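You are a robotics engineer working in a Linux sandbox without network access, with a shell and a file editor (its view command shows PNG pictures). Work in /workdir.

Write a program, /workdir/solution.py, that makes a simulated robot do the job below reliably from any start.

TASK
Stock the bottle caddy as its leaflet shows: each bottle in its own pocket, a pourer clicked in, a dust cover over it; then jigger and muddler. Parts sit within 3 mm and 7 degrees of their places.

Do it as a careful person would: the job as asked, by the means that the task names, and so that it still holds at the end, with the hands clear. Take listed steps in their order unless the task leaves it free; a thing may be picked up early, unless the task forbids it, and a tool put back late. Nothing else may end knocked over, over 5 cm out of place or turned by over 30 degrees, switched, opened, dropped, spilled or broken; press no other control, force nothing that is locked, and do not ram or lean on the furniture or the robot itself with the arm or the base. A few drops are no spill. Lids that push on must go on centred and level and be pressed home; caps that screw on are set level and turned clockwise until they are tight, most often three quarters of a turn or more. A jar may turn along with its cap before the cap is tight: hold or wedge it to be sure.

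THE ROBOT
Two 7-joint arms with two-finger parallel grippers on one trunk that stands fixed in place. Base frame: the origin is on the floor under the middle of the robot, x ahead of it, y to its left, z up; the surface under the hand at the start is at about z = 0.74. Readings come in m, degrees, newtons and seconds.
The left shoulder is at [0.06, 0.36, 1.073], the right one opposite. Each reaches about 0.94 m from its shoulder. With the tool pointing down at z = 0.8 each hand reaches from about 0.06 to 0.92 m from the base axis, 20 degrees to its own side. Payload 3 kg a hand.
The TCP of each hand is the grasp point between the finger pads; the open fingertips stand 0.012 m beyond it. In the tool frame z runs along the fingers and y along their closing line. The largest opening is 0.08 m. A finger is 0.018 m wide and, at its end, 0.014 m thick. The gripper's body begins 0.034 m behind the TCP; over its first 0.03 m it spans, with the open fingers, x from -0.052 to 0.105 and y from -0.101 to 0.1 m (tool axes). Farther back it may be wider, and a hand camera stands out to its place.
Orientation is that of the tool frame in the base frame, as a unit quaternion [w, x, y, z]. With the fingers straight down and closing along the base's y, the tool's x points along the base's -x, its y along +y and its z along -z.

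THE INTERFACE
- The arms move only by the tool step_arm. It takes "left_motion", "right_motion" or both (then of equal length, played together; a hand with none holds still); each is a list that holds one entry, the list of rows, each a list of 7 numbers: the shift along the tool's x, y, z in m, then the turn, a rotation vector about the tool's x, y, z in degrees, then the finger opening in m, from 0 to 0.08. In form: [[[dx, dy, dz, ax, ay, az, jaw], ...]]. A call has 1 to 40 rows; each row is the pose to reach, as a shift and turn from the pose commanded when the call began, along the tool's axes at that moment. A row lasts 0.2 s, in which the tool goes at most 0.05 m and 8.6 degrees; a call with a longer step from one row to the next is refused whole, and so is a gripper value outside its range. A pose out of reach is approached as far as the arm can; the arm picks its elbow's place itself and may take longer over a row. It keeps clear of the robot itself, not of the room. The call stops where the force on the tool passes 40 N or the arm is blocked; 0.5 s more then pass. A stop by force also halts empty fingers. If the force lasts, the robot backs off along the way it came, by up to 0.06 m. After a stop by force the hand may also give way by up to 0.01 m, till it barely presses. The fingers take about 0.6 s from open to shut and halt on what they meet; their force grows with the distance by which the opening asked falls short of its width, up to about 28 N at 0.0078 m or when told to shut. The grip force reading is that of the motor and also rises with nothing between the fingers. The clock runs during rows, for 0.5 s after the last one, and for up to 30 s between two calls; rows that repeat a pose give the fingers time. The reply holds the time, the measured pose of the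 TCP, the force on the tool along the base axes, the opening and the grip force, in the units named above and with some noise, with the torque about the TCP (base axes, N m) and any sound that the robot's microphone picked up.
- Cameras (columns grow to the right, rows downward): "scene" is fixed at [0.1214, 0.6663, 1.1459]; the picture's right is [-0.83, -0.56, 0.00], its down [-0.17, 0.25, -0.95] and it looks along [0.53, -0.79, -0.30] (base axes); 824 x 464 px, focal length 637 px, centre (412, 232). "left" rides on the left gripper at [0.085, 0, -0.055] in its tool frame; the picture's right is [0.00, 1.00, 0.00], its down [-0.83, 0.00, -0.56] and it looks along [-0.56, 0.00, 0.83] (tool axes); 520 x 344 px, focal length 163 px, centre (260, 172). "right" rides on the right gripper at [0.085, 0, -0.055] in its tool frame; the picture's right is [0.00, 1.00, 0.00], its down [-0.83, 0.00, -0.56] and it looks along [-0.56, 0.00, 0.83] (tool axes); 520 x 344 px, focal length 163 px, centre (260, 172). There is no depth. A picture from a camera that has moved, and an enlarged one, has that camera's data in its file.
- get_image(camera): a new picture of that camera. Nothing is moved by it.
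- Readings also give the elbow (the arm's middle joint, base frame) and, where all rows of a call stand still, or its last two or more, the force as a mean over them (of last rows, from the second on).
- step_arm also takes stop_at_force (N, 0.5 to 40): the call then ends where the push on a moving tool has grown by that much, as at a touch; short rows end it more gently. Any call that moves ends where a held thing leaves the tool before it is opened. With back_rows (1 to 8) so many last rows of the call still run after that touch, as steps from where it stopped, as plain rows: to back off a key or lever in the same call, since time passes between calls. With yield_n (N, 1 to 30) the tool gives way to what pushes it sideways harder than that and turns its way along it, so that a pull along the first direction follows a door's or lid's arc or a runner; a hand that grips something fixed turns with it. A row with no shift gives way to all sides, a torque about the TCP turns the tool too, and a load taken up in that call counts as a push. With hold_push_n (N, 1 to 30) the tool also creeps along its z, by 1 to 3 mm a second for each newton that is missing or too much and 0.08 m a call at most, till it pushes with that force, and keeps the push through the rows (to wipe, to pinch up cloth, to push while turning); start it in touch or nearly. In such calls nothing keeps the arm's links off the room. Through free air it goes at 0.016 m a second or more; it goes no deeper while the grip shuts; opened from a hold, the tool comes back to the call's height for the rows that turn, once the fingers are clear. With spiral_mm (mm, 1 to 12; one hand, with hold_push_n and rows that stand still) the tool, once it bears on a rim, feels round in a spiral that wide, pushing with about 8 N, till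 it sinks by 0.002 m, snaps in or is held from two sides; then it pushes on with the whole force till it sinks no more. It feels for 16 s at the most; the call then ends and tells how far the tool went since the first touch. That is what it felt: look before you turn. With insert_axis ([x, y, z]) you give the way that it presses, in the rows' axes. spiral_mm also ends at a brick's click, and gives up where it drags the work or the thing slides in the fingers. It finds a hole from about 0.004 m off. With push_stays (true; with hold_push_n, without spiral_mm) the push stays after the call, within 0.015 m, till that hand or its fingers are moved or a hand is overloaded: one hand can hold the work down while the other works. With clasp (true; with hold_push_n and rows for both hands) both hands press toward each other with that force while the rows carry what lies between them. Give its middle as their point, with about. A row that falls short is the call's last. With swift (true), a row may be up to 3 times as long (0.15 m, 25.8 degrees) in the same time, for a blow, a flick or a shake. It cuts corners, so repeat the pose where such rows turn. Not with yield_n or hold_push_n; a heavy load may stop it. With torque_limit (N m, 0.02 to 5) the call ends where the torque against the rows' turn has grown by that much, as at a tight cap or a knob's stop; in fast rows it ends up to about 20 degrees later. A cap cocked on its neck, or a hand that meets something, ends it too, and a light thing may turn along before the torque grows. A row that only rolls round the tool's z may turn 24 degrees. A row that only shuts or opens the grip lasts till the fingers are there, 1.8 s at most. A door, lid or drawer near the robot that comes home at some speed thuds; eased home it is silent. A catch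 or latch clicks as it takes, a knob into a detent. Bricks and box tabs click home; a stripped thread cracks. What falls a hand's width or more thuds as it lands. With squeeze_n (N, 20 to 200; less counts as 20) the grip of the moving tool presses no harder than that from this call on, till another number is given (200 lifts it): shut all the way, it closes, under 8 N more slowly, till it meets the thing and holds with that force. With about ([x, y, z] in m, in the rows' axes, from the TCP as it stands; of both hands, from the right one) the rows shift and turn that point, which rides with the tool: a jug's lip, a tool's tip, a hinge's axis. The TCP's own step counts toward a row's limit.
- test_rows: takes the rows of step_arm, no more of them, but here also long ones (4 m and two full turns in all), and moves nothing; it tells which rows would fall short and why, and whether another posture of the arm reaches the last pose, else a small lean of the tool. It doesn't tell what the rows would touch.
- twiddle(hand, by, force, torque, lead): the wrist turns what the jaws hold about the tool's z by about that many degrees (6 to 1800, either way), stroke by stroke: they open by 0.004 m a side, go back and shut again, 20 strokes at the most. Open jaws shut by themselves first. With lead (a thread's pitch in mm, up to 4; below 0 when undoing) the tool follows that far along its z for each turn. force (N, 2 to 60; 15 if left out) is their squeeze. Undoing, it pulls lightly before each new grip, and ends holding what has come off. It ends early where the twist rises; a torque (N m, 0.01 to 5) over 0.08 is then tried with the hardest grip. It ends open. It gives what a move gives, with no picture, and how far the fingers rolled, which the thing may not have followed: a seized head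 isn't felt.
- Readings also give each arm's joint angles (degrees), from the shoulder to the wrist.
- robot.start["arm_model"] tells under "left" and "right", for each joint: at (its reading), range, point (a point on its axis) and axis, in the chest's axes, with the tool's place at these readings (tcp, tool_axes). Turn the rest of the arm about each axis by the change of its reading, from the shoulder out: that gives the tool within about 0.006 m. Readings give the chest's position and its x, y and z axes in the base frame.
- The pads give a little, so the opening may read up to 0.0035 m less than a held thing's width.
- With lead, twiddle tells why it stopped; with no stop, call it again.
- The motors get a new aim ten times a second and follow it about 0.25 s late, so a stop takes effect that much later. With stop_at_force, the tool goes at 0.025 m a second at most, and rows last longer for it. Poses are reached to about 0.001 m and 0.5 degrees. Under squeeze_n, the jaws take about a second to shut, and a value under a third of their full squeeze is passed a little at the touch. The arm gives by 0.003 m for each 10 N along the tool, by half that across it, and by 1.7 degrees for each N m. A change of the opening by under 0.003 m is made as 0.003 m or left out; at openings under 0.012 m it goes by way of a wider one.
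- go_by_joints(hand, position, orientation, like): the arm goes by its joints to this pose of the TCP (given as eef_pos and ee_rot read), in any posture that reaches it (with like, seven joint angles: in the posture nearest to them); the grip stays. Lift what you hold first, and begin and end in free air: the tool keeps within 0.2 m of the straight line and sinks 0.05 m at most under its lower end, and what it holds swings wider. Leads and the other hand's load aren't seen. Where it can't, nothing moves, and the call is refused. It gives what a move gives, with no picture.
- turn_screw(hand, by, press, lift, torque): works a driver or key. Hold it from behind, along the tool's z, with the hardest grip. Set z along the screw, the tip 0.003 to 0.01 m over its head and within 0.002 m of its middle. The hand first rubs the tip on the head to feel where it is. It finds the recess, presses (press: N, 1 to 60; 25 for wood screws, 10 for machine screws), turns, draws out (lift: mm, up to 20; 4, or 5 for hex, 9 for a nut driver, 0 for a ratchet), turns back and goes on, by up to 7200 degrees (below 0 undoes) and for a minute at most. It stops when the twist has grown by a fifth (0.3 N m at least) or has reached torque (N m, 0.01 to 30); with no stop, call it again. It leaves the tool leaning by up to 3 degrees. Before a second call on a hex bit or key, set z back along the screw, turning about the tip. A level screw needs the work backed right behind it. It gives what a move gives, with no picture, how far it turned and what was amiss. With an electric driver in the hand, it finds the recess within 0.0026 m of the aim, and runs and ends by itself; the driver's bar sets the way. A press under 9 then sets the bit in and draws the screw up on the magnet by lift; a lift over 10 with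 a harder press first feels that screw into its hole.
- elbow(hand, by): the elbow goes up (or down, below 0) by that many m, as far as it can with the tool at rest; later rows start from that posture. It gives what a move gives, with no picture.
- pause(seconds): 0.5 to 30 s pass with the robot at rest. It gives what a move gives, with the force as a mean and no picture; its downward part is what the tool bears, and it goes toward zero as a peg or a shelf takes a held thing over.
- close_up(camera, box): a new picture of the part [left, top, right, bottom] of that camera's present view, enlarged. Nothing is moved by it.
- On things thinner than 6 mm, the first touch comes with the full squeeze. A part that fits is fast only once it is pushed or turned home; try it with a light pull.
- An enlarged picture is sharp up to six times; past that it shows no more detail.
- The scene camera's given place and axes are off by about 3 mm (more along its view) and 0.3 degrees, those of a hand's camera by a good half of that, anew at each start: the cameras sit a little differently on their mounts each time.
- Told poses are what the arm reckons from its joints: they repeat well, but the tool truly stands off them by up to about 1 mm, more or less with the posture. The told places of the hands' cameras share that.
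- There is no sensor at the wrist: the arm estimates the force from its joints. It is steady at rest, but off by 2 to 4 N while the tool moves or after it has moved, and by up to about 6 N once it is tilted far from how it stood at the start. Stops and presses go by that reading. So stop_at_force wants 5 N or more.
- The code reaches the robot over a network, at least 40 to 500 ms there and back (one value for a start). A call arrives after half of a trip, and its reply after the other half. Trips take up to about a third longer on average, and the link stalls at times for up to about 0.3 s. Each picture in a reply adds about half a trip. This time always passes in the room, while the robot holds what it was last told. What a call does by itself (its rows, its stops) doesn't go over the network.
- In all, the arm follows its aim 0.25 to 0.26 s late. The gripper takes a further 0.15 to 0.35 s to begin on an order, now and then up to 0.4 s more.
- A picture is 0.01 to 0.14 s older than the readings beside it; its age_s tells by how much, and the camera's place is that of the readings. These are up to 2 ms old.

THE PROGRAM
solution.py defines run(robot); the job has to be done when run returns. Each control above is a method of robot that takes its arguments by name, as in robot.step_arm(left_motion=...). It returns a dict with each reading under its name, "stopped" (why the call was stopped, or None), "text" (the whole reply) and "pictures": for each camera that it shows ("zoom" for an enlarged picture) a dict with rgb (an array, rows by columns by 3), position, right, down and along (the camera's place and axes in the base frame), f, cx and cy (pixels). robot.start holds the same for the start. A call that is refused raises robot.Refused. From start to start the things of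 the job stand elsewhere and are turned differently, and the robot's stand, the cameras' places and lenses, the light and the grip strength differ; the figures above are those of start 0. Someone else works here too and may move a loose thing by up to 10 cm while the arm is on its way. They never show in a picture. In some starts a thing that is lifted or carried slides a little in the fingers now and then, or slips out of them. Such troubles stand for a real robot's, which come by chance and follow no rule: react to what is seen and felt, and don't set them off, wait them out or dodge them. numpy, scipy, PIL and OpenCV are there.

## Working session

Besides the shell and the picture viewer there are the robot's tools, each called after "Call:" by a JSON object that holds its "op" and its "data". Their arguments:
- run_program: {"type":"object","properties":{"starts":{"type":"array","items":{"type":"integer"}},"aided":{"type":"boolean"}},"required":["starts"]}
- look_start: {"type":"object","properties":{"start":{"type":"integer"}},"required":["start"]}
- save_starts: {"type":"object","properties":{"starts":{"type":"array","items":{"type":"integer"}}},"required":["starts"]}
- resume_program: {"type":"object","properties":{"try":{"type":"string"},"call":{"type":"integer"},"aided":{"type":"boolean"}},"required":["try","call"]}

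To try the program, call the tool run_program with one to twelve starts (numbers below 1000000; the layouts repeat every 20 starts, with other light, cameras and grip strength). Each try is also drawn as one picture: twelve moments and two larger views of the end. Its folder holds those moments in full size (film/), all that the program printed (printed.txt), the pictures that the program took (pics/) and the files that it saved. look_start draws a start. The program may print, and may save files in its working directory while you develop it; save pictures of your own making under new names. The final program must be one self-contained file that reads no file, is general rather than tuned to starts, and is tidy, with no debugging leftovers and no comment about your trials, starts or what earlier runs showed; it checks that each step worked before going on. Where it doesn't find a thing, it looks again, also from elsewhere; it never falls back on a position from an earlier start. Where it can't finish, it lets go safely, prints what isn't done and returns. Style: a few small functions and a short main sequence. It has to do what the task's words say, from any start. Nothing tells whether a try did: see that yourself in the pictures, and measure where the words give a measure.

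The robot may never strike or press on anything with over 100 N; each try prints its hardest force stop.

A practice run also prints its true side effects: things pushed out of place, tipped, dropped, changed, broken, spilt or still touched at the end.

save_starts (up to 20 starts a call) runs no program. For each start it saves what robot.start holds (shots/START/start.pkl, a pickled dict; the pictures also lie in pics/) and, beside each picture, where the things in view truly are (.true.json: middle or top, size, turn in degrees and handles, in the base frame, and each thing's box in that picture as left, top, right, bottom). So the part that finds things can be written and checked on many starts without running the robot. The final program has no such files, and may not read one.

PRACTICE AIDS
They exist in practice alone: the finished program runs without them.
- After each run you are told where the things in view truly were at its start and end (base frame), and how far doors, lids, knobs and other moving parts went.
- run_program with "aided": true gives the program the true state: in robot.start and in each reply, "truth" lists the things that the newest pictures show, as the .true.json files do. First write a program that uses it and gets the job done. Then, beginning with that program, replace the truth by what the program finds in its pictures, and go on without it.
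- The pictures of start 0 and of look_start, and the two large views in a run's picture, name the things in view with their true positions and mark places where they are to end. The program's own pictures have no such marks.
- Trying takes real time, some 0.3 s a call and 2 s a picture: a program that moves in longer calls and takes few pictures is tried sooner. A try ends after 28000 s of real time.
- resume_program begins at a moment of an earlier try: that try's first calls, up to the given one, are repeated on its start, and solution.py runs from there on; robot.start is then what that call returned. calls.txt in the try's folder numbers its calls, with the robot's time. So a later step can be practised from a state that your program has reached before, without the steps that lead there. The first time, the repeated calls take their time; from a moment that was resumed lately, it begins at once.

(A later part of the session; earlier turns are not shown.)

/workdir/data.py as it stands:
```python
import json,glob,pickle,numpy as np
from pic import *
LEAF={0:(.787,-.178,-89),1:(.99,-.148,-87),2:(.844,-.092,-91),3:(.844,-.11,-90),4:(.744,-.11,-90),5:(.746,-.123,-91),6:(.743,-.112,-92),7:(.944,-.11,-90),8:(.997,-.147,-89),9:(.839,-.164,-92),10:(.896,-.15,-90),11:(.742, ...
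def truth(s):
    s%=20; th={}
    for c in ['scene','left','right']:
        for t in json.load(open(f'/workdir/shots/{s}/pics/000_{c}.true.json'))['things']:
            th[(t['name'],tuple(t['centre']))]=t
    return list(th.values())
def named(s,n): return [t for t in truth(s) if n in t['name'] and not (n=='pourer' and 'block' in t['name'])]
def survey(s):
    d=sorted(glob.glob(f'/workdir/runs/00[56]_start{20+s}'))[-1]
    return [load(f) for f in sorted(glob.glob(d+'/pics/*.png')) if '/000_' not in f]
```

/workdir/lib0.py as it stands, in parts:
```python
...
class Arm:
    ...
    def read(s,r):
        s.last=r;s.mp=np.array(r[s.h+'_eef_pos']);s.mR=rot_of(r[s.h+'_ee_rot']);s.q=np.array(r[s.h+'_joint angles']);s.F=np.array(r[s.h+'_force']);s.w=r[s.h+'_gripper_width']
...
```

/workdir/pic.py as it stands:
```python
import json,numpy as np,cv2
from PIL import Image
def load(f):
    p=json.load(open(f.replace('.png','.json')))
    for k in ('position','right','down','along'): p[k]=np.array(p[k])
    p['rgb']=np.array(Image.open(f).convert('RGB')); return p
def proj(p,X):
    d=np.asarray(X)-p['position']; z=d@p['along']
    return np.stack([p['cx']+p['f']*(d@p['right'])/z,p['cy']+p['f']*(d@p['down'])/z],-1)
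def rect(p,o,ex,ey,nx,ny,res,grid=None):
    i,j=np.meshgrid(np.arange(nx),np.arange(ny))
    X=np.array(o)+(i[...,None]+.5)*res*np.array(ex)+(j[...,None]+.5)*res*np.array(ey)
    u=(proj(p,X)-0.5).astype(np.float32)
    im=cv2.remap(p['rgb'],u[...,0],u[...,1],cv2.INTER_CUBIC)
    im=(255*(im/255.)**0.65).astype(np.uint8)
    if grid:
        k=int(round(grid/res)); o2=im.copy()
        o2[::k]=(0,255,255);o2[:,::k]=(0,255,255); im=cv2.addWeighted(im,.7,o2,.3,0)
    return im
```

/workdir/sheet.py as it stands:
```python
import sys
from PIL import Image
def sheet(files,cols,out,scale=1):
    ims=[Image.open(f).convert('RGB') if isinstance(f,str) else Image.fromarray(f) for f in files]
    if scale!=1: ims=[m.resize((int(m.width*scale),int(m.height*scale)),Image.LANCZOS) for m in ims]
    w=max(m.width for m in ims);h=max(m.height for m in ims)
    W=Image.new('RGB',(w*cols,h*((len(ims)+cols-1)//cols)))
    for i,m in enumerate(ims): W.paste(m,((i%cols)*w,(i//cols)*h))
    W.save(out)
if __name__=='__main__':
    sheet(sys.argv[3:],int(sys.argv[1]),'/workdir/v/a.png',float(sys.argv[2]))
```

View /workdir/v/a.png

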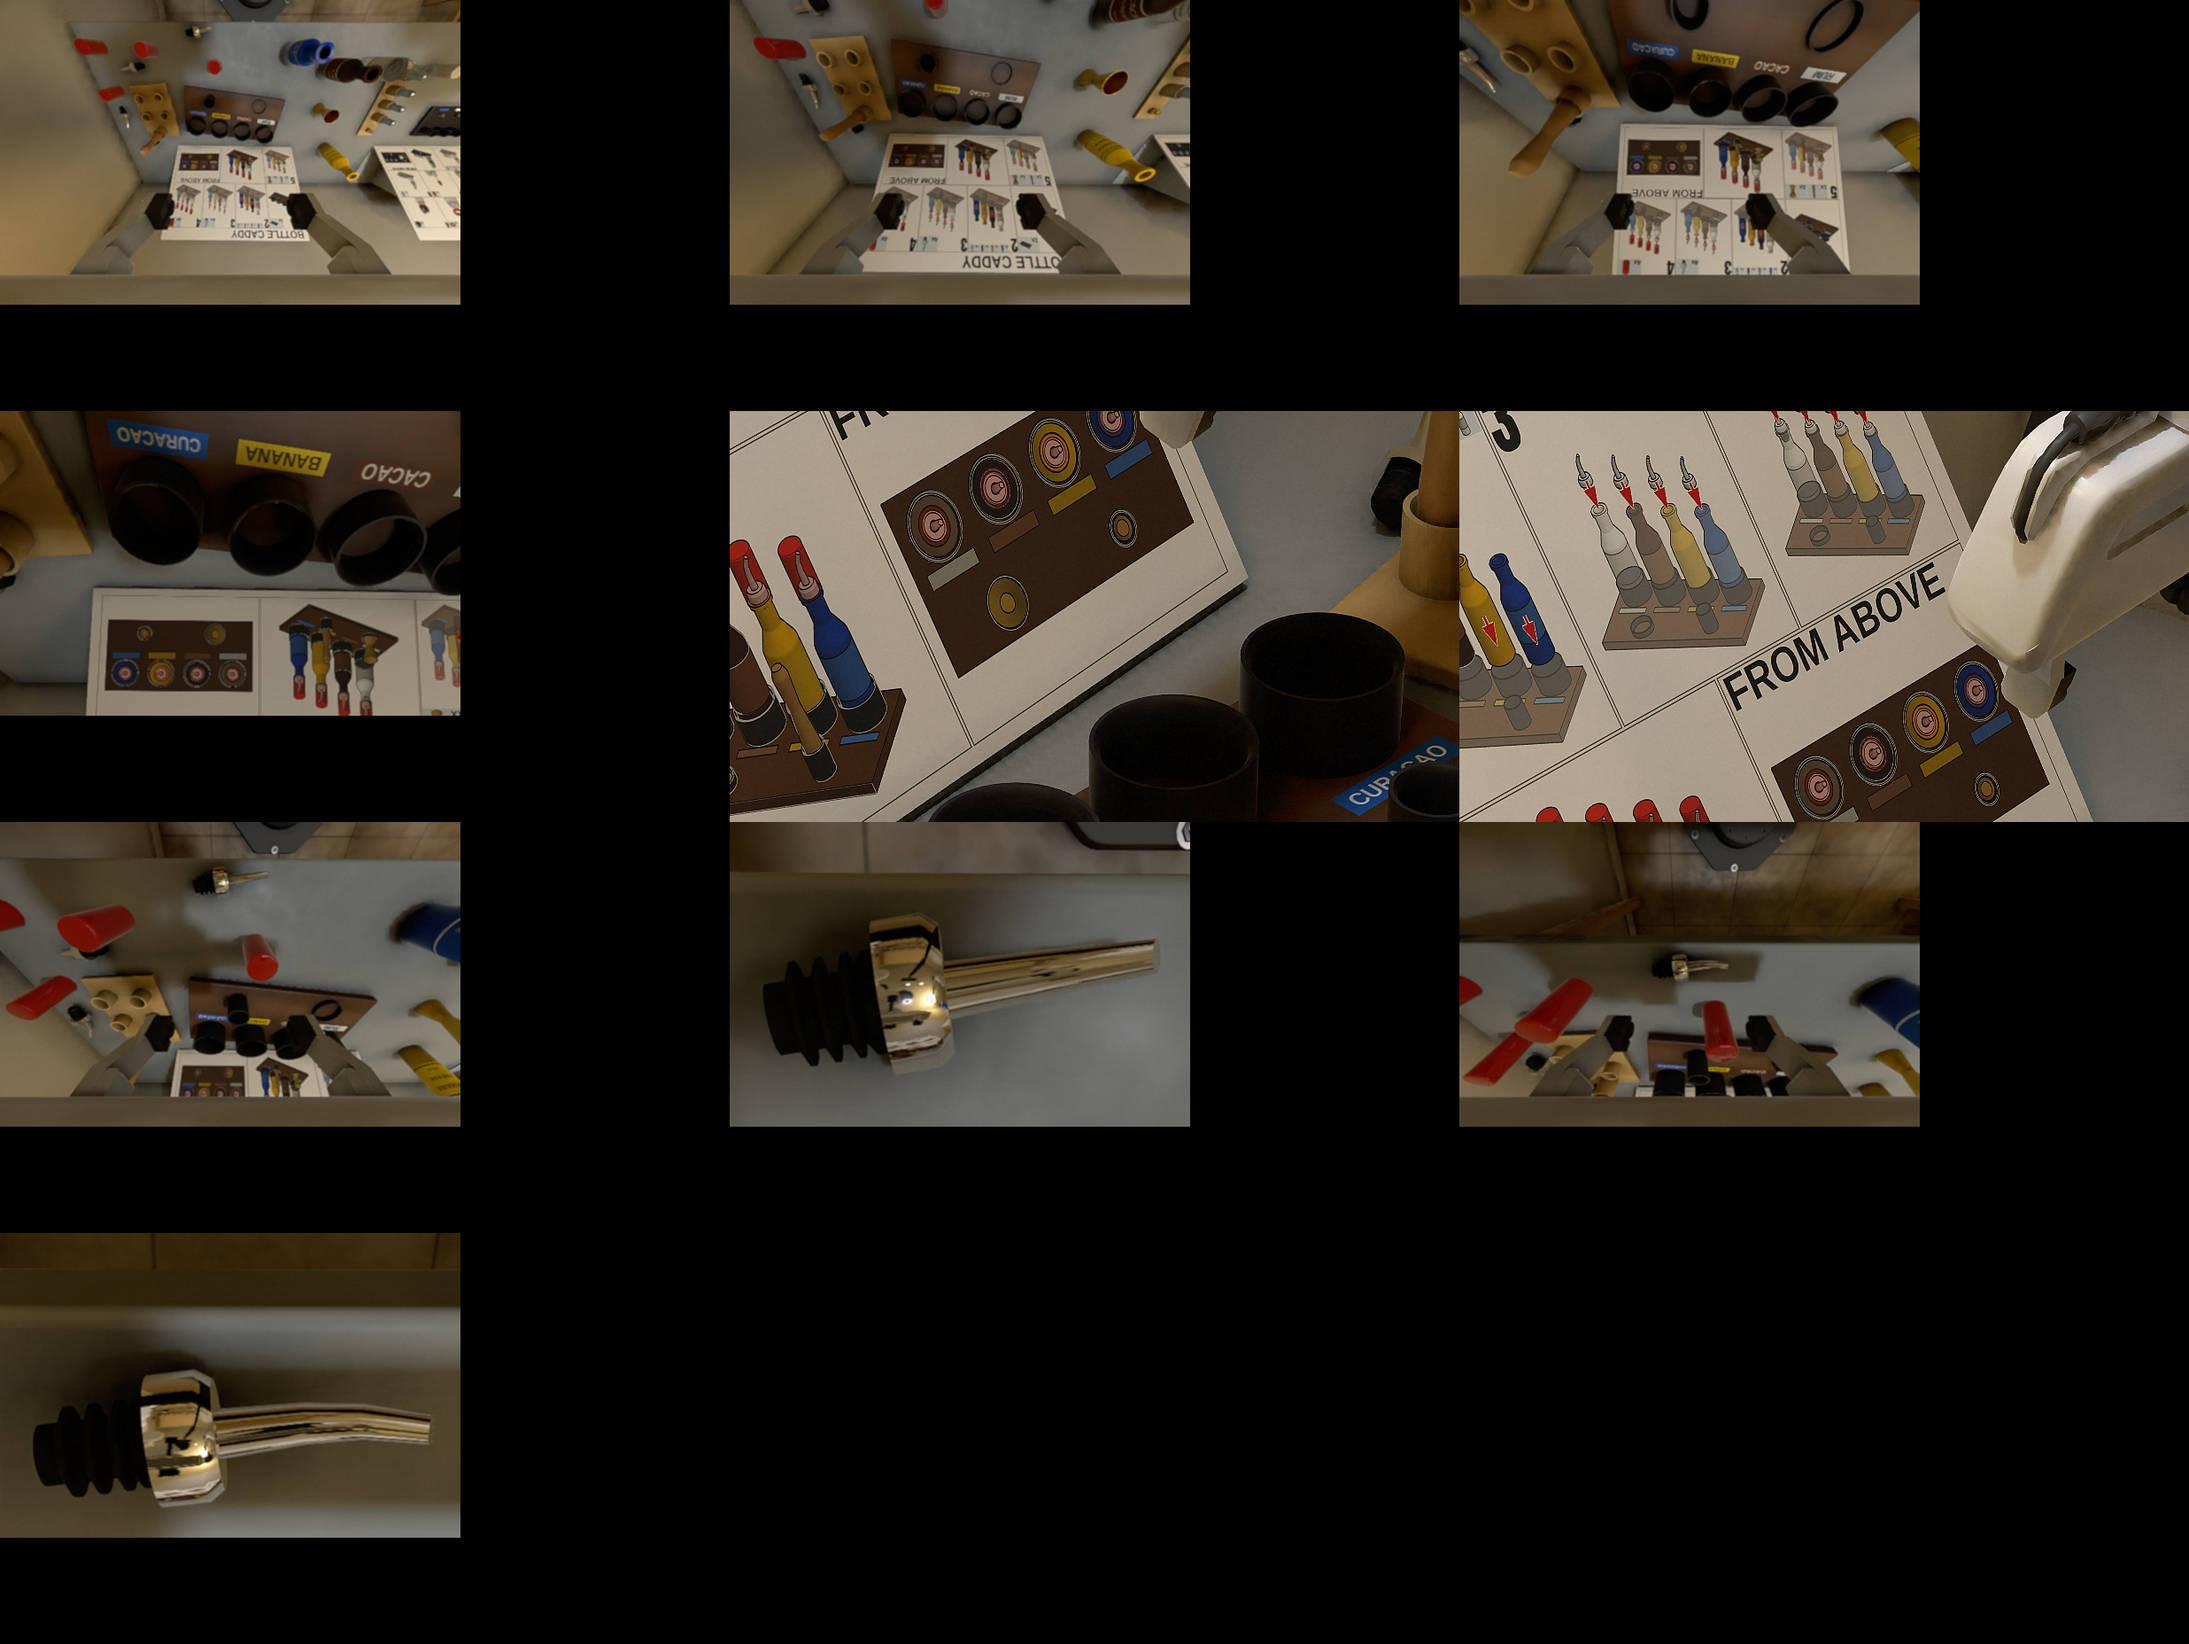

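```bash
cd /workdir
cat > colstat.py <<'E'
from data import *
np.set_printoptions(precision=2,suppress=True,linewidth=200)
def table_ref(p):
    x,y=np.meshgrid(np.arange(.45,.85,.005),np.arange(-.45,.45,.005))
    u=proj(p,np.stack([x,y,0*x+.74],-1)).reshape(-1,2).astype(int)
    ok=(u[:,0]>=0)&(u[:,0]<520)&(u[:,1]>=0)&(u[:,1]<215)
    c=p['rgb'][u[ok,1],u[ok,0]].astype(float)
    return np.median(c,0),np.percentile(c,96,axis=0)
for s in range(20):
    v=survey(s)
    b=named(s,'block')[0]
    print(s,'block',b['centre'],b['yaw'],' '.join(str(table_ref(v[i])[0].astype(int)) for i in (0,4,5,1,2,3,6)),table_ref(v[0])[1].astype(int),table_ref(v[1])[1].astype(int))
E
python3 colstat.py
```

```text
0 block [0.54, -0.411, 0.76] -82.0 [108 100  80] [118 112  91] [113 101  76] [103  96  73] [103 102  91] [86 74 56] [118 111  97] [168 159 135] [172 161 136]Traceback (most recent call last):
  File "/workdir/colstat.py", line 11, in <module>
    b=named(s,'block')[0]
      ~~~~~~~~~~~~~~~~^^^
IndexError: list index out of range
```

```bash
cd /workdir; ls runs/005_start21 runs/005_start21/pics; head -c 1500 runs/005_start21/printed.txt; python3 -c "
from data import *
for s in range(20):
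    T=truth(s); print(s,len(T),len(named(s,'pourer')),len(named(s,'cover')),len(named(s,'block')),len(named(s,'muddler')),len(named(s,'jigger')),len([t for t in T if t['name'].endswith('bottle')]))
"
```

```text
runs/005_start21:
calls.txt
film
film.png
pics
printed.txt
solution.py

runs/005_start21/pics:
000_left.json
000_left.png
000_right.json
000_right.png
000_scene.json
000_scene.png
003_left.json
003_left.png
007_right.json
007_right.png
009_zoom.json
009_zoom.png
012_zoom.json
012_zoom.png
014_zoom.json
014_zoom.png
016_zoom.json
016_zoom.png
020_zoom.json
020_zoom.png
left go [0.4454 0.5261 1.1   ] -> [0.4461 0.5257 1.1   ] err 0.0008 0.11 F [ 2.5 -1.5 -1.3] w 0.08 q [-2.290e+01 -2.360e+01 -3.000e-01  1.388e+02 -1.000e-01  6.480e+01
 -2.310e+01] stop None t 1.0
left go [0.4742 0.25   1.2311] -> [0.4746 0.2492 1.2307] err 0.0010 0.32 F [-0.6  0.6  1. ] w 0.08 q [-10.4 -18.1  20.1 111.5   7.8  95.4   8.5] stop None t 3.5
right go [ 0.4987 -0.4121  1.1   ] -> [ 0.4982 -0.4127  1.1   ] err 0.0008 0.11 F [ 0.2  0.5 -1.9] w 0.08 q [ -7.7 -19.7   0.8 135.3   0.3  64.3  -7.2] stop None t 5.0
right go [ 0.4742 -0.25    1.2311] -> [ 0.4738 -0.2499  1.2315] err 0.0006 0.29 F [ 0.3 -0.2 -0.4] w 0.08 q [ -0.6 -17.5  12.  111.7   5.3  95.1  10.8] stop None t 7.1
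right go [ 0.6862 -0.41    1.1311] -> [ 0.6855 -0.4107  1.131 ] err 0.0010 0.26 F [ 0.4 -0.5 -0.2] w 0.08 q [-7.7 19.6  4.1 81.5 -2.  88.8 -3.3] stop None t 9.9
right go [ 0.7542 -0.41    1.1311] -> [ 0.7531 -0.411   1.1307] err 0.0015 0.26 F [ 1.7  1.  -0.7] w 0.08 q [-6.1 37.9  3.9 52.9 -2.9 99.2 -2.9] stop None t 11.3
left go [0.7342 0.14   1.1311] -> [0.7345 0.1399 1.1307] err 0.0005 0.32 F [ 0.8 -0.9  1. ] w 0.08 q [  6.9  45.3  22.6  42.6 -11.8 103.4  22.9] stop None t 14.0
left go [0.6862 0.17   1.1311] -> [0.6857 0.17   1.1311] err 0.0005 0.15 F [ 1.4 -1.2 -0.3] w 0.08 q [-4.  27.6 27.5 72.8 -8.6 91.8 22.4] stop None t 15.7
left go [0.4 0.4 1.2] -> [0.4013 0.3997 1.1997] err 0.0014 0.20 F [ 1.2 -1.1 -0.5] w 0.08 q [-19.1 -39.6   9.1 135.7   5.7  83.7 -12.8] stop None t 19.3
right go [ 0.0 16 4 4 1 1 1 4
1 16 4 4 0 1 1 4
2 16 4 4 1 1 1 4
3 16 4 4 0 1 1 4
4 16 4 4 1 1 1 4
5 16 4 4 1 1 1 4
6 16 4 4 0 1 1 4
7 16 4 4 0 1 1 4
8 16 4 4 0 1 1 4
9 16 4 4 1 1 1 4
10 16 4 4 0 1 1 4
11 16 4 4 1 1 1 4
12 16 4 4 0 1 1 4
13 16 4 4 1 1 1 4
14 16 4 4 1 1 1 4
15 16 4 4 1 1 1 4
16 16 4 4 0 1 1 4
17 16 4 4 1 1 1 4
18 16 4 4 0 1 1 4
19 16 4 4 1 1 1 4
```

```bash
cd /workdir; cat > colstat.py <<'E'
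from data import *
np.set_printoptions(precision=2,suppress=True,linewidth=200)
def table_ref(p):
    x,y=np.meshgrid(np.arange(.45,.85,.005),np.arange(-.45,.45,.005))
    u=proj(p,np.stack([x,y,0*x+.74],-1)).reshape(-1,2).astype(int)
    ok=(u[:,0]>=0)&(u[:,0]<520)&(u[:,1]>=0)&(u[:,1]<215)
    c=p['rgb'][u[ok,1],u[ok,0]].astype(float)
    return np.median(c,0),np.percentile(c,96,axis=0)
for s in range(20):
    v=survey(s)
    b=named(s,'block')
    print(s,b[0]['yaw'] if b else None,' '.join(str(table_ref(v[i])[0].astype(int)) for i in (0,4,1,2,6)),table_ref(v[0])[1].astype(int),table_ref(v[1])[1].astype(int), 'mean',[int(v[i]['rgb'].mean()) for i in range(7)])
E
python3 colstat.py
```

```text
0 -82.0 [108 100  80] [118 112  91] [103  96  73] [103 102  91] [118 111  97] [168 159 135] [172 161 136] mean [87, 81, 66, 73, 98, 83, 71]
1 None [105  93  72] [116  98  74] [97 85 61] [105  90  68] [112  97  73] [144 131 112] [145 137 118] mean [81, 79, 80, 86, 89, 88, 88]
2 -90.0 [98 94 83] [101  96  84] [114 104  84] [121 118 113] [101  96  86] [150 141 128] [174 160 142] mean [85, 95, 84, 94, 93, 75, 74]
3 None [102  94  76] [112 104  81] [115 100  79] [121 109  96] [111  97  82] [160 144 118] [169 147 120] mean [85, 90, 81, 78, 99, 79, 73]
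numpy/_core/fromnumeric.py:3860: RuntimeWarning: Mean of empty slice.
  return _methods._mean(a, axis=axis, dtype=dtype,
numpy/_core/_methods.py:136: RuntimeWarning: invalid value encountered in divide
  ret = um.true_divide(
Traceback (most recent call last):
  File "/workdir/colstat.py", line 12, in <module>
    print(s,b[0]['yaw'] if b else None,' '.join(str(table_ref(v[i])[0].astype(int)) for i in (0,4,1,2,6)),table_ref(v[0])[1].astype(int),table_ref(v[1])[1].astype(int), 'mean',[int(v[i]['rgb'].mean()) for i in range(7)])
                                       ~~~~~~~~^^^^^^^^^^^^^^^^^^^^^^^^^^^^^^^^^^^^^^^^^^^^^^^^^^^^^^^^^^
  File "/workdir/colstat.py", line 12, in <genexpr>
    print(s,b[0]['yaw'] if b else None,' '.join(str(table_ref(v[i])[0].astype(int)) for i in (0,4,1,2,6)),table_ref(v[0])[1].astype(int),table_ref(v[1])[1].astype(int), 'mean',[int(v[i]['rgb'].mean()) for i in range(7)])
                                                    ~~~~~~~~~^^^^^^
  File "/workdir/colstat.py", line 8, in table_ref
    return np.median(c,0),np.percentile(c,96,axis=0)
                          ~~~~~~~~~~~~~^^^^^^^^^^^^^
IndexError: index -1 is out of bounds for axis 0 with size 0
```

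```bash
mkdir -p /workdir/src && cd /workdir/src && cat > a_base.py <<'E'
"""Stocks the bottle caddy: bottles, pourers, dust covers, then jigger and muddler.

Lengths are in m (shape tables in mm), angles in degrees, poses are 4 x 4 matrices in the base frame.
A thing's pose has its origin in the middle of its foot and its z along its axis.
"""
import itertools

import cv2
import numpy as np
from scipy.spatial.transform import Rotation

TABLE = 0.74
X, Y, Z = np.eye(3)


class Trouble(Exception):
    """A step did not go as planned."""


def shift(x, y=None, z=None):
    pose = np.eye(4)
    pose[:3, 3] = x if y is None else (x, y, z)
    return pose


def turn(axis, degrees):
    """Rotation about an axis through the origin; an array of angles gives an array of poses."""
    vectors = np.multiply.outer(np.radians(degrees), axis)
    poses = np.tile(np.eye(4), (*vectors.shape[:-1], 1, 1))
    poses[..., :3, :3] = Rotation.from_rotvec(vectors.reshape(-1, 3)).as_matrix().reshape(*vectors.shape, 3)
    return poses


def apply(pose, points):
    return np.asarray(points) @ np.swapaxes(pose[..., :3, :3], -1, -2) + pose[..., None, :3, 3]


def dot(a, b):
    return np.einsum("...i,...i->...", a, b)


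def length(vector):
    return np.sqrt(dot(vector, vector))


def unit(vector):
    return vector / (length(vector)[..., None] + 1e-12)


def angle(a, b):
    return np.degrees(np.arccos(np.clip(dot(unit(a), unit(b)), -1, 1)))


def grid(xs, ys, z=TABLE):
    return np.stack(np.broadcast_arrays(np.asarray(xs)[:, None], np.asarray(ys), z), -1)


E
cat > b_shapes.py <<'E'
# ---------------------------------------------------------------- the shapes of the things

class Shape:
    """The edges and colours by which a thing is known, and the space that it fills."""

    def __init__(self):
        self.edges = np.zeros((0, 13))  # point, tangent, the normals of both faces, whether drawn by colour or shade
        self.limbs = np.zeros((0, 8))   # slices of round surfaces: middle, step along the axis, radius, slope
        self.discs = []                 # slices that can hide other edges: middle, radius
        self.spots = []                 # point, colour
        self.solids = []                # convex clouds of points

    def lathe(self, profile, drawn=(), at=(0, 0, 0), step=7):
        """Adds a round body. The profile's (height, radius) go up its outside and down its inside."""
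        profile = np.array([(profile[0][0], 0), *profile, (profile[-1][0], 0)]) / 1000
        at, steps = np.array(at) / 1000, np.diff(profile, axis=0)
        for k, (height, radius) in enumerate(profile[1:-1]):
            before, after = unit(steps[k]), unit(steps[k + 1])
            count = max(10, int(2000 * np.pi * radius / step))
            out = turn(Z, np.arange(count) * 360 / count)[:, :3, 0]
            if before[0] * after[1] - before[1] * after[0] < 1e-6:
                self.edges = np.r_[self.edges, np.c_[
                    at + height * Z + radius * out, np.cross(Z, out) * 2 * np.pi * radius / count,
                    before[0] * out - before[1] * Z, after[0] * out - after[1] * Z, [k in drawn] * count]]
                self.discs.append((at + height * Z, radius))
            if steps[k + 1][0] > 0:
                self.tube(at + height * Z, at + profile[k + 2][0] * Z, radius, profile[k + 2][1], step)
        return self

    def tube(self, start, end, first, last, step):
        span = length(end - start)
        count = int(np.ceil(1000 * span / step))
        share = (np.arange(count)[:, None] + 0.5) / count
        self.limbs = np.r_[self.limbs, np.c_[start + share * (end - start), [(end - start) / count] * count,
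                                             first + share * (last - first), [(last - first) / span] * count]]
        out = turn(Z, np.arange(0, 360, 30))[:, :3, 0]
        self.solids.append(np.r_[start + first * out, end + last * out])
        return self

    def sheet(self, corners, step=12):
        """Adds a flat face whose outline shows."""
        corners = np.array(corners) / 1000
        for a, b in zip(corners, np.roll(corners, -1, 0)):
            count = int(np.ceil(1000 * length(b - a) / step))
            share = (np.arange(count)[:, None] + 0.5) / count
            self.edges = np.r_[self.edges, np.c_[a + share * (b - a), [[*(b - a) / count, *Z, *Z, 1]] * count]]
        self.solids.append(corners)
        return self

    def paint(self, colour, *points):
        self.spots += [(np.array(point) / 1000, colour) for point in points]
        return self

    def outline(self, eyes):
        """Points, tangents and visibility of the edges that show from each eye (all in the shape's frame)."""
        eyes, edges, limbs = eyes[:, None], self.edges, self.limbs
        first, second = (dot(edges[:, k:k + 3], eyes - edges[:, :3]) > 0 for k in (6, 9))
        shown = [(first != second) | (first & (edges[:, 12] > 0))]
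        points, tangents = ([np.broadcast_to(edges[:, k:k + 3], (*first.shape, 3))] for k in (0, 3))
        axis, sight = unit(limbs[:, 3:6]), eyes - limbs[:, :3]
        across = sight - dot(sight, axis)[..., None] * axis
        cos = ((limbs[:, 6] + limbs[:, 7] * dot(sight, axis)) / (length(across) + 1e-9))[..., None]
        for side in (-1, 1):
            out = cos * unit(across) + side * np.sqrt(np.clip(1 - cos ** 2, 0, 1)) * np.cross(axis, unit(across))
            points.append(limbs[:, :3] + limbs[:, 6:7] * out)
            tangents.append((axis + limbs[:, 7:8] * out) * length(limbs[:, 3:6])[:, None])
            shown.append(abs(cos[..., 0]) < 1)
        points, tangents, shown = (np.concatenate(part, 1) for part in (points, tangents, shown))
        rays = eyes - points
        for middle, radius in self.discs:
            way = (middle[2] - points[..., 2]) / (rays[..., 2] + 1e-12)
            shown &= (way < 1e-3) | (length(points + way[..., None] * rays - middle) > radius - 0.0002)
        return points, tangents, shown


def rectangle(depth, width, z, x=0, y=0):
    return [(x + a * depth / 2, y + b * width / 2, z) for a, b in ((-1, -1), (1, -1), (1, 1), (-1, 1))]


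def on_axis(*heights):
    return [(0, 0, height) for height in heights]


def ring(foot, top, outer, inner):
    return [(foot, outer), (top, outer), (top, inner), (foot, inner)]


def bottle(colour, drawn, *heights):
    profile = [(0, 24), (35, 24), (37.6, 24), (87.6, 24), (90, 24), (100, 24), (125, 12.5), (155, 12.5),
               (155, 15.5), (160, 15.5), (160, 10.3), (140, 10.3)]
    return Shape().lathe(profile, drawn).paint(colour, *on_axis(*heights))


BOTTLES = ("rum", "cacao", "banana", "curacao")
POCKETS = dict(zip(BOTTLES, [(38, y, 16) for y in (111, 37, -37, -111)]))
SEATS = {**POCKETS, "jigger": (-45, 75, 16), "muddler": (-44.5, -73.5, 16)}
MUDDLER_STAND = (60, 0, 10)


def caddy():
    shape = Shape().sheet(rectangle(148, 304, 16))
    for (x, y, z), colour in zip(POCKETS.values(), ("white", None, "yellow", "blue")):
        shape.lathe(ring(z, 51, 28, 25.3), (1,), (x, y, 0), 9).paint("black", (x, y, 45))
        if colour:
            shape.sheet(rectangle(13, 57, z, -2, y), 7).paint(colour, (-2, y - 24, z), (-2, y + 24, z))
    shape.lathe(ring(16, 26, 21.5, 19.3), (1,), (*SEATS["jigger"][:2], 0))
    return shape.lathe(ring(16, 51, 15.3, 13.2), (1,), (*SEATS["muddler"][:2], 0))


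def block():
    shape = Shape().sheet(rectangle(170, 110, 10))
    for x, y in itertools.product((-50, 5), (-28, 28)):
        shape.lathe(ring(10, 25, 14, 10.3), (1, 2), (x, y, 0))
    shape.lathe(ring(10, 40, 17.5, 13.2), (1,), (*MUDDLER_STAND[:2], 0))
    return shape.paint("wood", *itertools.product((-76, -22, 34, 76), (-46, 46), [10]))


def pourer():
    profile = [(0, 6), (4.5, 6), (6, 8.7), (22, 8.7), (22, 12.5), (32, 12.5), (35, 10), (35, 4), (52, 3.4)]
    return Shape().lathe(profile, (4,), step=3).paint("black", *on_axis(4, 10, 16))


SHAPES = {
    "rum": bottle("cream", (1, 4, 10), 45, 62, 80),
    "cacao": bottle("brown", (2, 3, 10), 20, 62, 105, 140),
    "banana": bottle("yellow", (2, 3, 10), 20, 62, 105, 140),
    "curacao": bottle("blue", (2, 3, 10), 20, 62, 105, 140),
    "cover": Shape().lathe([(0, 16), (60, 16)], step=5).paint("red", *on_axis(8, 30, 52)),
    "jigger": Shape().lathe([(0, 18), (30, 9.3), (75, 21), (75, 20), (32, 8)], (2,), step=5)
                     .paint("brass", *on_axis(8, 30, 55)),
    "muddler": Shape().lathe([(0, 12), (32, 12), (85, 8), (124, 11), (135, 7)], step=5)
                      .paint("wood", *on_axis(45, 70, 95, 122)),
    "pourer": pourer(),
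    "spout": pourer().tube(0.052 * Z, 0.074 * Z + 0.006 * X, 0.0034, 0.0025, 2),
    "caddy": caddy(),
    "block": block(),
}


E
cat > c_sight.py <<'E'
# ---------------------------------------------------------------- finding things in pictures

def sample(image, pixels):
    """The image's values at pixel places, zero outside it."""
    flat = (pixels.reshape(-1, 2) - 0.5).astype(np.float32)
    padded = np.pad(flat, ((0, -len(flat) % 512), (0, 0))).reshape(-1, 512, 2)
    values = cv2.remap(image, padded, None, cv2.INTER_LINEAR)
    return values.reshape(-1, *image.shape[2:])[:len(flat)].reshape(*pixels.shape[:-1], *image.shape[2:])


def edge_field(rgb):
    """Thin ridges along all edges, about 1 high; their two parts tell the doubled angle of the edge's normal."""
    image = cv2.GaussianBlur(np.sqrt(rgb.astype(np.float32) + 4), (0, 0), 1)
    gx, gy = cv2.Scharr(image, -1, 1, 0), cv2.Scharr(image, -1, 0, 1)
    xx, yy, xy = dot(gx, gx), dot(gy, gy), dot(gx, gy)
    strength = np.sqrt(xx + yy) + 1e-6
    peak = cv2.dilate(strength, np.ones((3, 3)))
    gain = (strength / peak) ** 6 * peak ** 2 / (peak ** 2 + (3 * np.percentile(strength, 30)) ** 2)
    return np.dstack([xx - yy, 2 * xy]) * (gain / strength ** 2)[..., None]


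class Camera:
    """What is learnt about a camera: how it truly sits on its mount, and the table's colour in its light."""

    def __init__(self):
        self.mount, self.grey = np.eye(4), None


class View:
    """One picture, with what is worked out from it."""

    def __init__(self, picture, camera):
        self.camera, self.rgb, self.f = camera, picture["rgb"], picture["f"]
        self.centre, self.size = np.array([picture["cx"], picture["cy"]]), self.rgb.shape[1::-1]
        self.told = np.r_[np.array([picture[key] for key in ("right", "down", "along", "position")]).T, [[0, 0, 0, 1]]]
        self.edges = edge_field(self.rgb)
        self.soft_edges = 2 * cv2.GaussianBlur(self.edges, (0, 0), 1.6)

    @property
    def pose(self):
        return self.told @ self.camera.mount

    def pixels(self, points):
        """Where points in the camera's frame show, and whether that is inside the picture."""
        pixels = self.centre + self.f * points[..., :2] / np.maximum(points[..., 2:], 0.01)
        return pixels, ((pixels > 2) & (pixels < np.subtract(self.size, 2))).all(-1)

    def project(self, points):
        return self.pixels((points - self.pose[:3, 3]) @ self.pose[:3, :3])

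    def outline(self, shape, poses):
        """The shape's edges at these poses: points in the camera's frame, pixels, normals, lengths in pixels."""
        local = np.linalg.inv(self.pose) @ poses
        points, tangents, shown = shape.outline(np.linalg.inv(local)[:, :3, 3])
        pixels, inside = self.pixels(apply(local, points))
        along = self.pixels(apply(local, points + tangents))[0] - pixels
        return apply(local, points), pixels, unit(along)[..., ::-1] * (1, -1), length(along) * (shown & inside)


def edge_match(field, pixels, normals):
    x, y = np.moveaxis(normals, -1, 0)
    return np.clip(dot(sample(field, pixels), np.stack([x * x - y * y, 2 * x * y], -1)), 0, 1)


def edge_score(shape, poses, views, soft=False):
    """The share of the shape's outline that the pictures show at each pose."""
    found = total = 0
    for view in views:
        _, pixels, normals, weights = view.outline(shape, poses)
        found = found + dot(weights, edge_match(view.soft_edges if soft else view.edges, pixels, normals))
        total = total + weights.sum(-1)
    return found / (total + 30)


def fit(shape, pose, views, freedom, reach=0.003, calibrate=False):
    """Draws the shape's outline onto the edges that lie within about `reach` of it.

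    Each row of freedom is a likely step (shift, turn in radians) in the shape's frame.
    With calibrate, the mount of the views' camera is fitted too."""
    mount = np.diag([0.002] * 3 + [0.003] * 3)[:6 * calibrate]
    gone = np.zeros(len(freedom) + len(mount))
    for spread in np.geomspace(reach, 0.0002, 10):
        weight, pull = np.eye(len(gone)), -gone
        for view in views:
            points, pixels, normals, spans = (part[0] for part in view.outline(shape, pose[None]))
            points, pixels, normals, spans = (part[spans > 0] for part in (points, pixels, normals, spans))
            if not len(points):
                continue
            scale = view.f / points[:, 2:]
            blur = np.maximum(spread * scale, 1)
            offsets = np.linspace(-2.5, 2.5, 41) * blur
            match = edge_match(view.edges, pixels[:, None] + offsets[..., None] * normals[:, None], normals[:, None])
            match = match ** 2 * np.exp(-0.5 * (offsets / blur) ** 2)
            trust = match.max(1) * np.minimum(spans, 8) / 8 / blur[:, 0] ** 2
            push = scale * np.c_[normals, -dot(normals, points[:, :2]) / points[:, 2]]
            local = np.linalg.inv(view.pose) @ pose
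            effect = np.c_[np.c_[push @ local[:3, :3], np.cross(points - local[:3, 3], push) @ local[:3, :3]] @ freedom.T,
                           -np.c_[push, np.cross(points, push)] @ mount.T]
            weight = weight + effect.T * trust @ effect
            pull = pull + effect.T * trust @ (dot(match, offsets) / (match.sum(1) + 1e-9))
        step = np.linalg.solve(weight, pull)
        gone += step
        pose = pose @ twist(step[:len(freedom)] @ freedom)
        views[0].camera.mount = views[0].camera.mount @ twist(step[len(freedom):] @ mount)
    return pose


def twist(step):
    return shift(step[:3]) @ turn(step[3:], np.degrees(1))


def freedom(x=0, y=0, z=0, about_x=0, about_y=0, about_z=0):
    """Likely steps along (mm) and about (degrees) a shape's own axes."""
    return np.diag([x / 1000, y / 1000, z / 1000, *np.radians([about_x, about_y, about_z])])


E
cd ..; cat > dev.py <<'E'
import glob,sys,time
for f in sorted(glob.glob('/workdir/src/[a-y]_*.py')): exec(compile(open(f).read(),f,'exec'))
from data import truth,named,survey,LEAF
from pic import load
from sheet import sheet
np.set_printoptions(precision=4,suppress=True,linewidth=200)
def overlay(view,items,scale=1,crop=None,gamma=.7):
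    im=(255*(view.rgb/255.)**gamma).astype(np.uint8)
    im=cv2.resize(im,None,fx=scale,fy=scale,interpolation=cv2.INTER_CUBIC)
    allp=[]
    for shape,pose in items:
        _,px,n,w=[a[0] for a in view.outline(shape,pose[None])]
        for p,nn,ww in zip(px,n,w):
            if ww>0:
                t=nn[::-1]*(1,-1)*min(ww*.2,2)
                a,b=((p-t)*scale-.5)*16,((p+t)*scale-.5)*16
                cv2.line(im,tuple(a.astype(int)),tuple(b.astype(int)),(0,255,0),1,cv2.LINE_AA,4); allp.append(p*scale)
    if crop:
        if not allp: return np.zeros((crop,crop,3),np.uint8)
        allp=np.array(allp); c=(allp.min(0)+allp.max(0))/2
        im=cv2.getRectSubPix(im,(crop,crop),tuple(map(float,c)))
    return im
KIND={'white rum bottle':'rum','cacao liqueur bottle':'cacao','banana liqueur bottle':'banana','blue curacao bottle':'curacao','dust cover':'cover','brass jigger':'jigger','beech muddler':'muddler','bottle caddy':'caddy','pourer drying block':'block','pourer':'pourer','caddy leaflet':'leaflet'}
def true_things(s):
    out=[]
    for t in truth(s):
        k=KIND.get(t['name'])
        if not k: continue
        c=np.array(t['centre'])
        if k in('caddy','block'): P=shift(c[0],c[1],TABLE)@turn(Z,t['yaw']+90)
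        elif k=='pourer' or k=='leaflet': P=shift(c)
        else: P=shift(c[0],c[1],TABLE+(.01 if k=='muddler' else 0))
        out.append((k,P))
    return out
def views_of(s):
    cams={'L':Camera(),'R':Camera()}
    return [View(p,cams[h]) for p,h in zip(survey(s),'LRRRLLR')]
E
cat > t1.py <<'E'
exec(open('dev.py').read())
ims=[]
for s,idx in ((0,(3,4,6)),(5,(2,5,6))):
    V=views_of(s); items=[]
    for k,P in true_things(s):
        if k in('pourer','leaflet'): continue
        t=time.time()
        Q=fit(SHAPES[k],P,V[2:],freedom(5,5,about_z=3*(k in('caddy','block'))),0.002)
        print(s,k,(Q-P)[:2,3]*1000,'%.2f %.2f'%(edge_score(SHAPES[k],Q[None],V[2:])[0],edge_score(SHAPES[k],Q[None],V[2:],True)[0]),'%.2f'%(time.time()-t))
        items.append((SHAPES[k],Q))
    ims+=[overlay(V[i],items,1.5) for i in idx]
sheet(ims,2,'v/a.png')
E
python3 t1.py
```

```text
0 caddy [-1.3472  0.1438] 0.29 0.42 0.07
0 rum [-1.1308  0.6288] 0.20 0.21 0.02
0 cover [-0.8839  1.2993] 0.39 0.49 0.03
0 cacao [-1.1763 -0.4638] 0.24 0.34 0.03
0 cover [-1.102  1.371] 0.44 0.42 0.02
0 banana [-1.6912 -0.3283] 0.36 0.47 0.03
0 cover [-1.62    0.0141] 0.34 0.34 0.02
0 curacao [-2.2158  1.0447] 0.27 0.39 0.03
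0 cover [-0.964   0.8185] 0.40 0.44 0.02
0 jigger [-2.0524  0.2993] 0.28 0.38 0.02
0 muddler [-1.9142  0.5159] 0.33 0.33 0.02
0 block [-1.2381  0.8816] 0.32 0.42 0.04
5 caddy [-0.9021  0.2814] 0.28 0.41 0.06
5 rum [-0.5379 -0.1283] 0.21 0.29 0.03
5 cover [-0.2237  2.2256] 0.43 0.49 0.02
5 cacao [-0.8175 -0.7468] 0.29 0.37 0.03
5 cover [-0.4469  0.9935] 0.42 0.51 0.02
5 banana [-0.9101  0.5647] 0.39 0.44 0.02
5 cover [-0.1368  1.9498] 0.43 0.47 0.02
5 curacao [-1.3722 -0.9109] 0.26 0.35 0.03
5 cover [-1.0362  1.8066] 0.40 0.46 0.02
5 jigger [-0.6229  0.9318] 0.30 0.37 0.02
5 muddler [-0.1839  1.3418] 0.24 0.25 0.02
5 block [-0.3125  1.6193] 0.35 0.43 0.04
```

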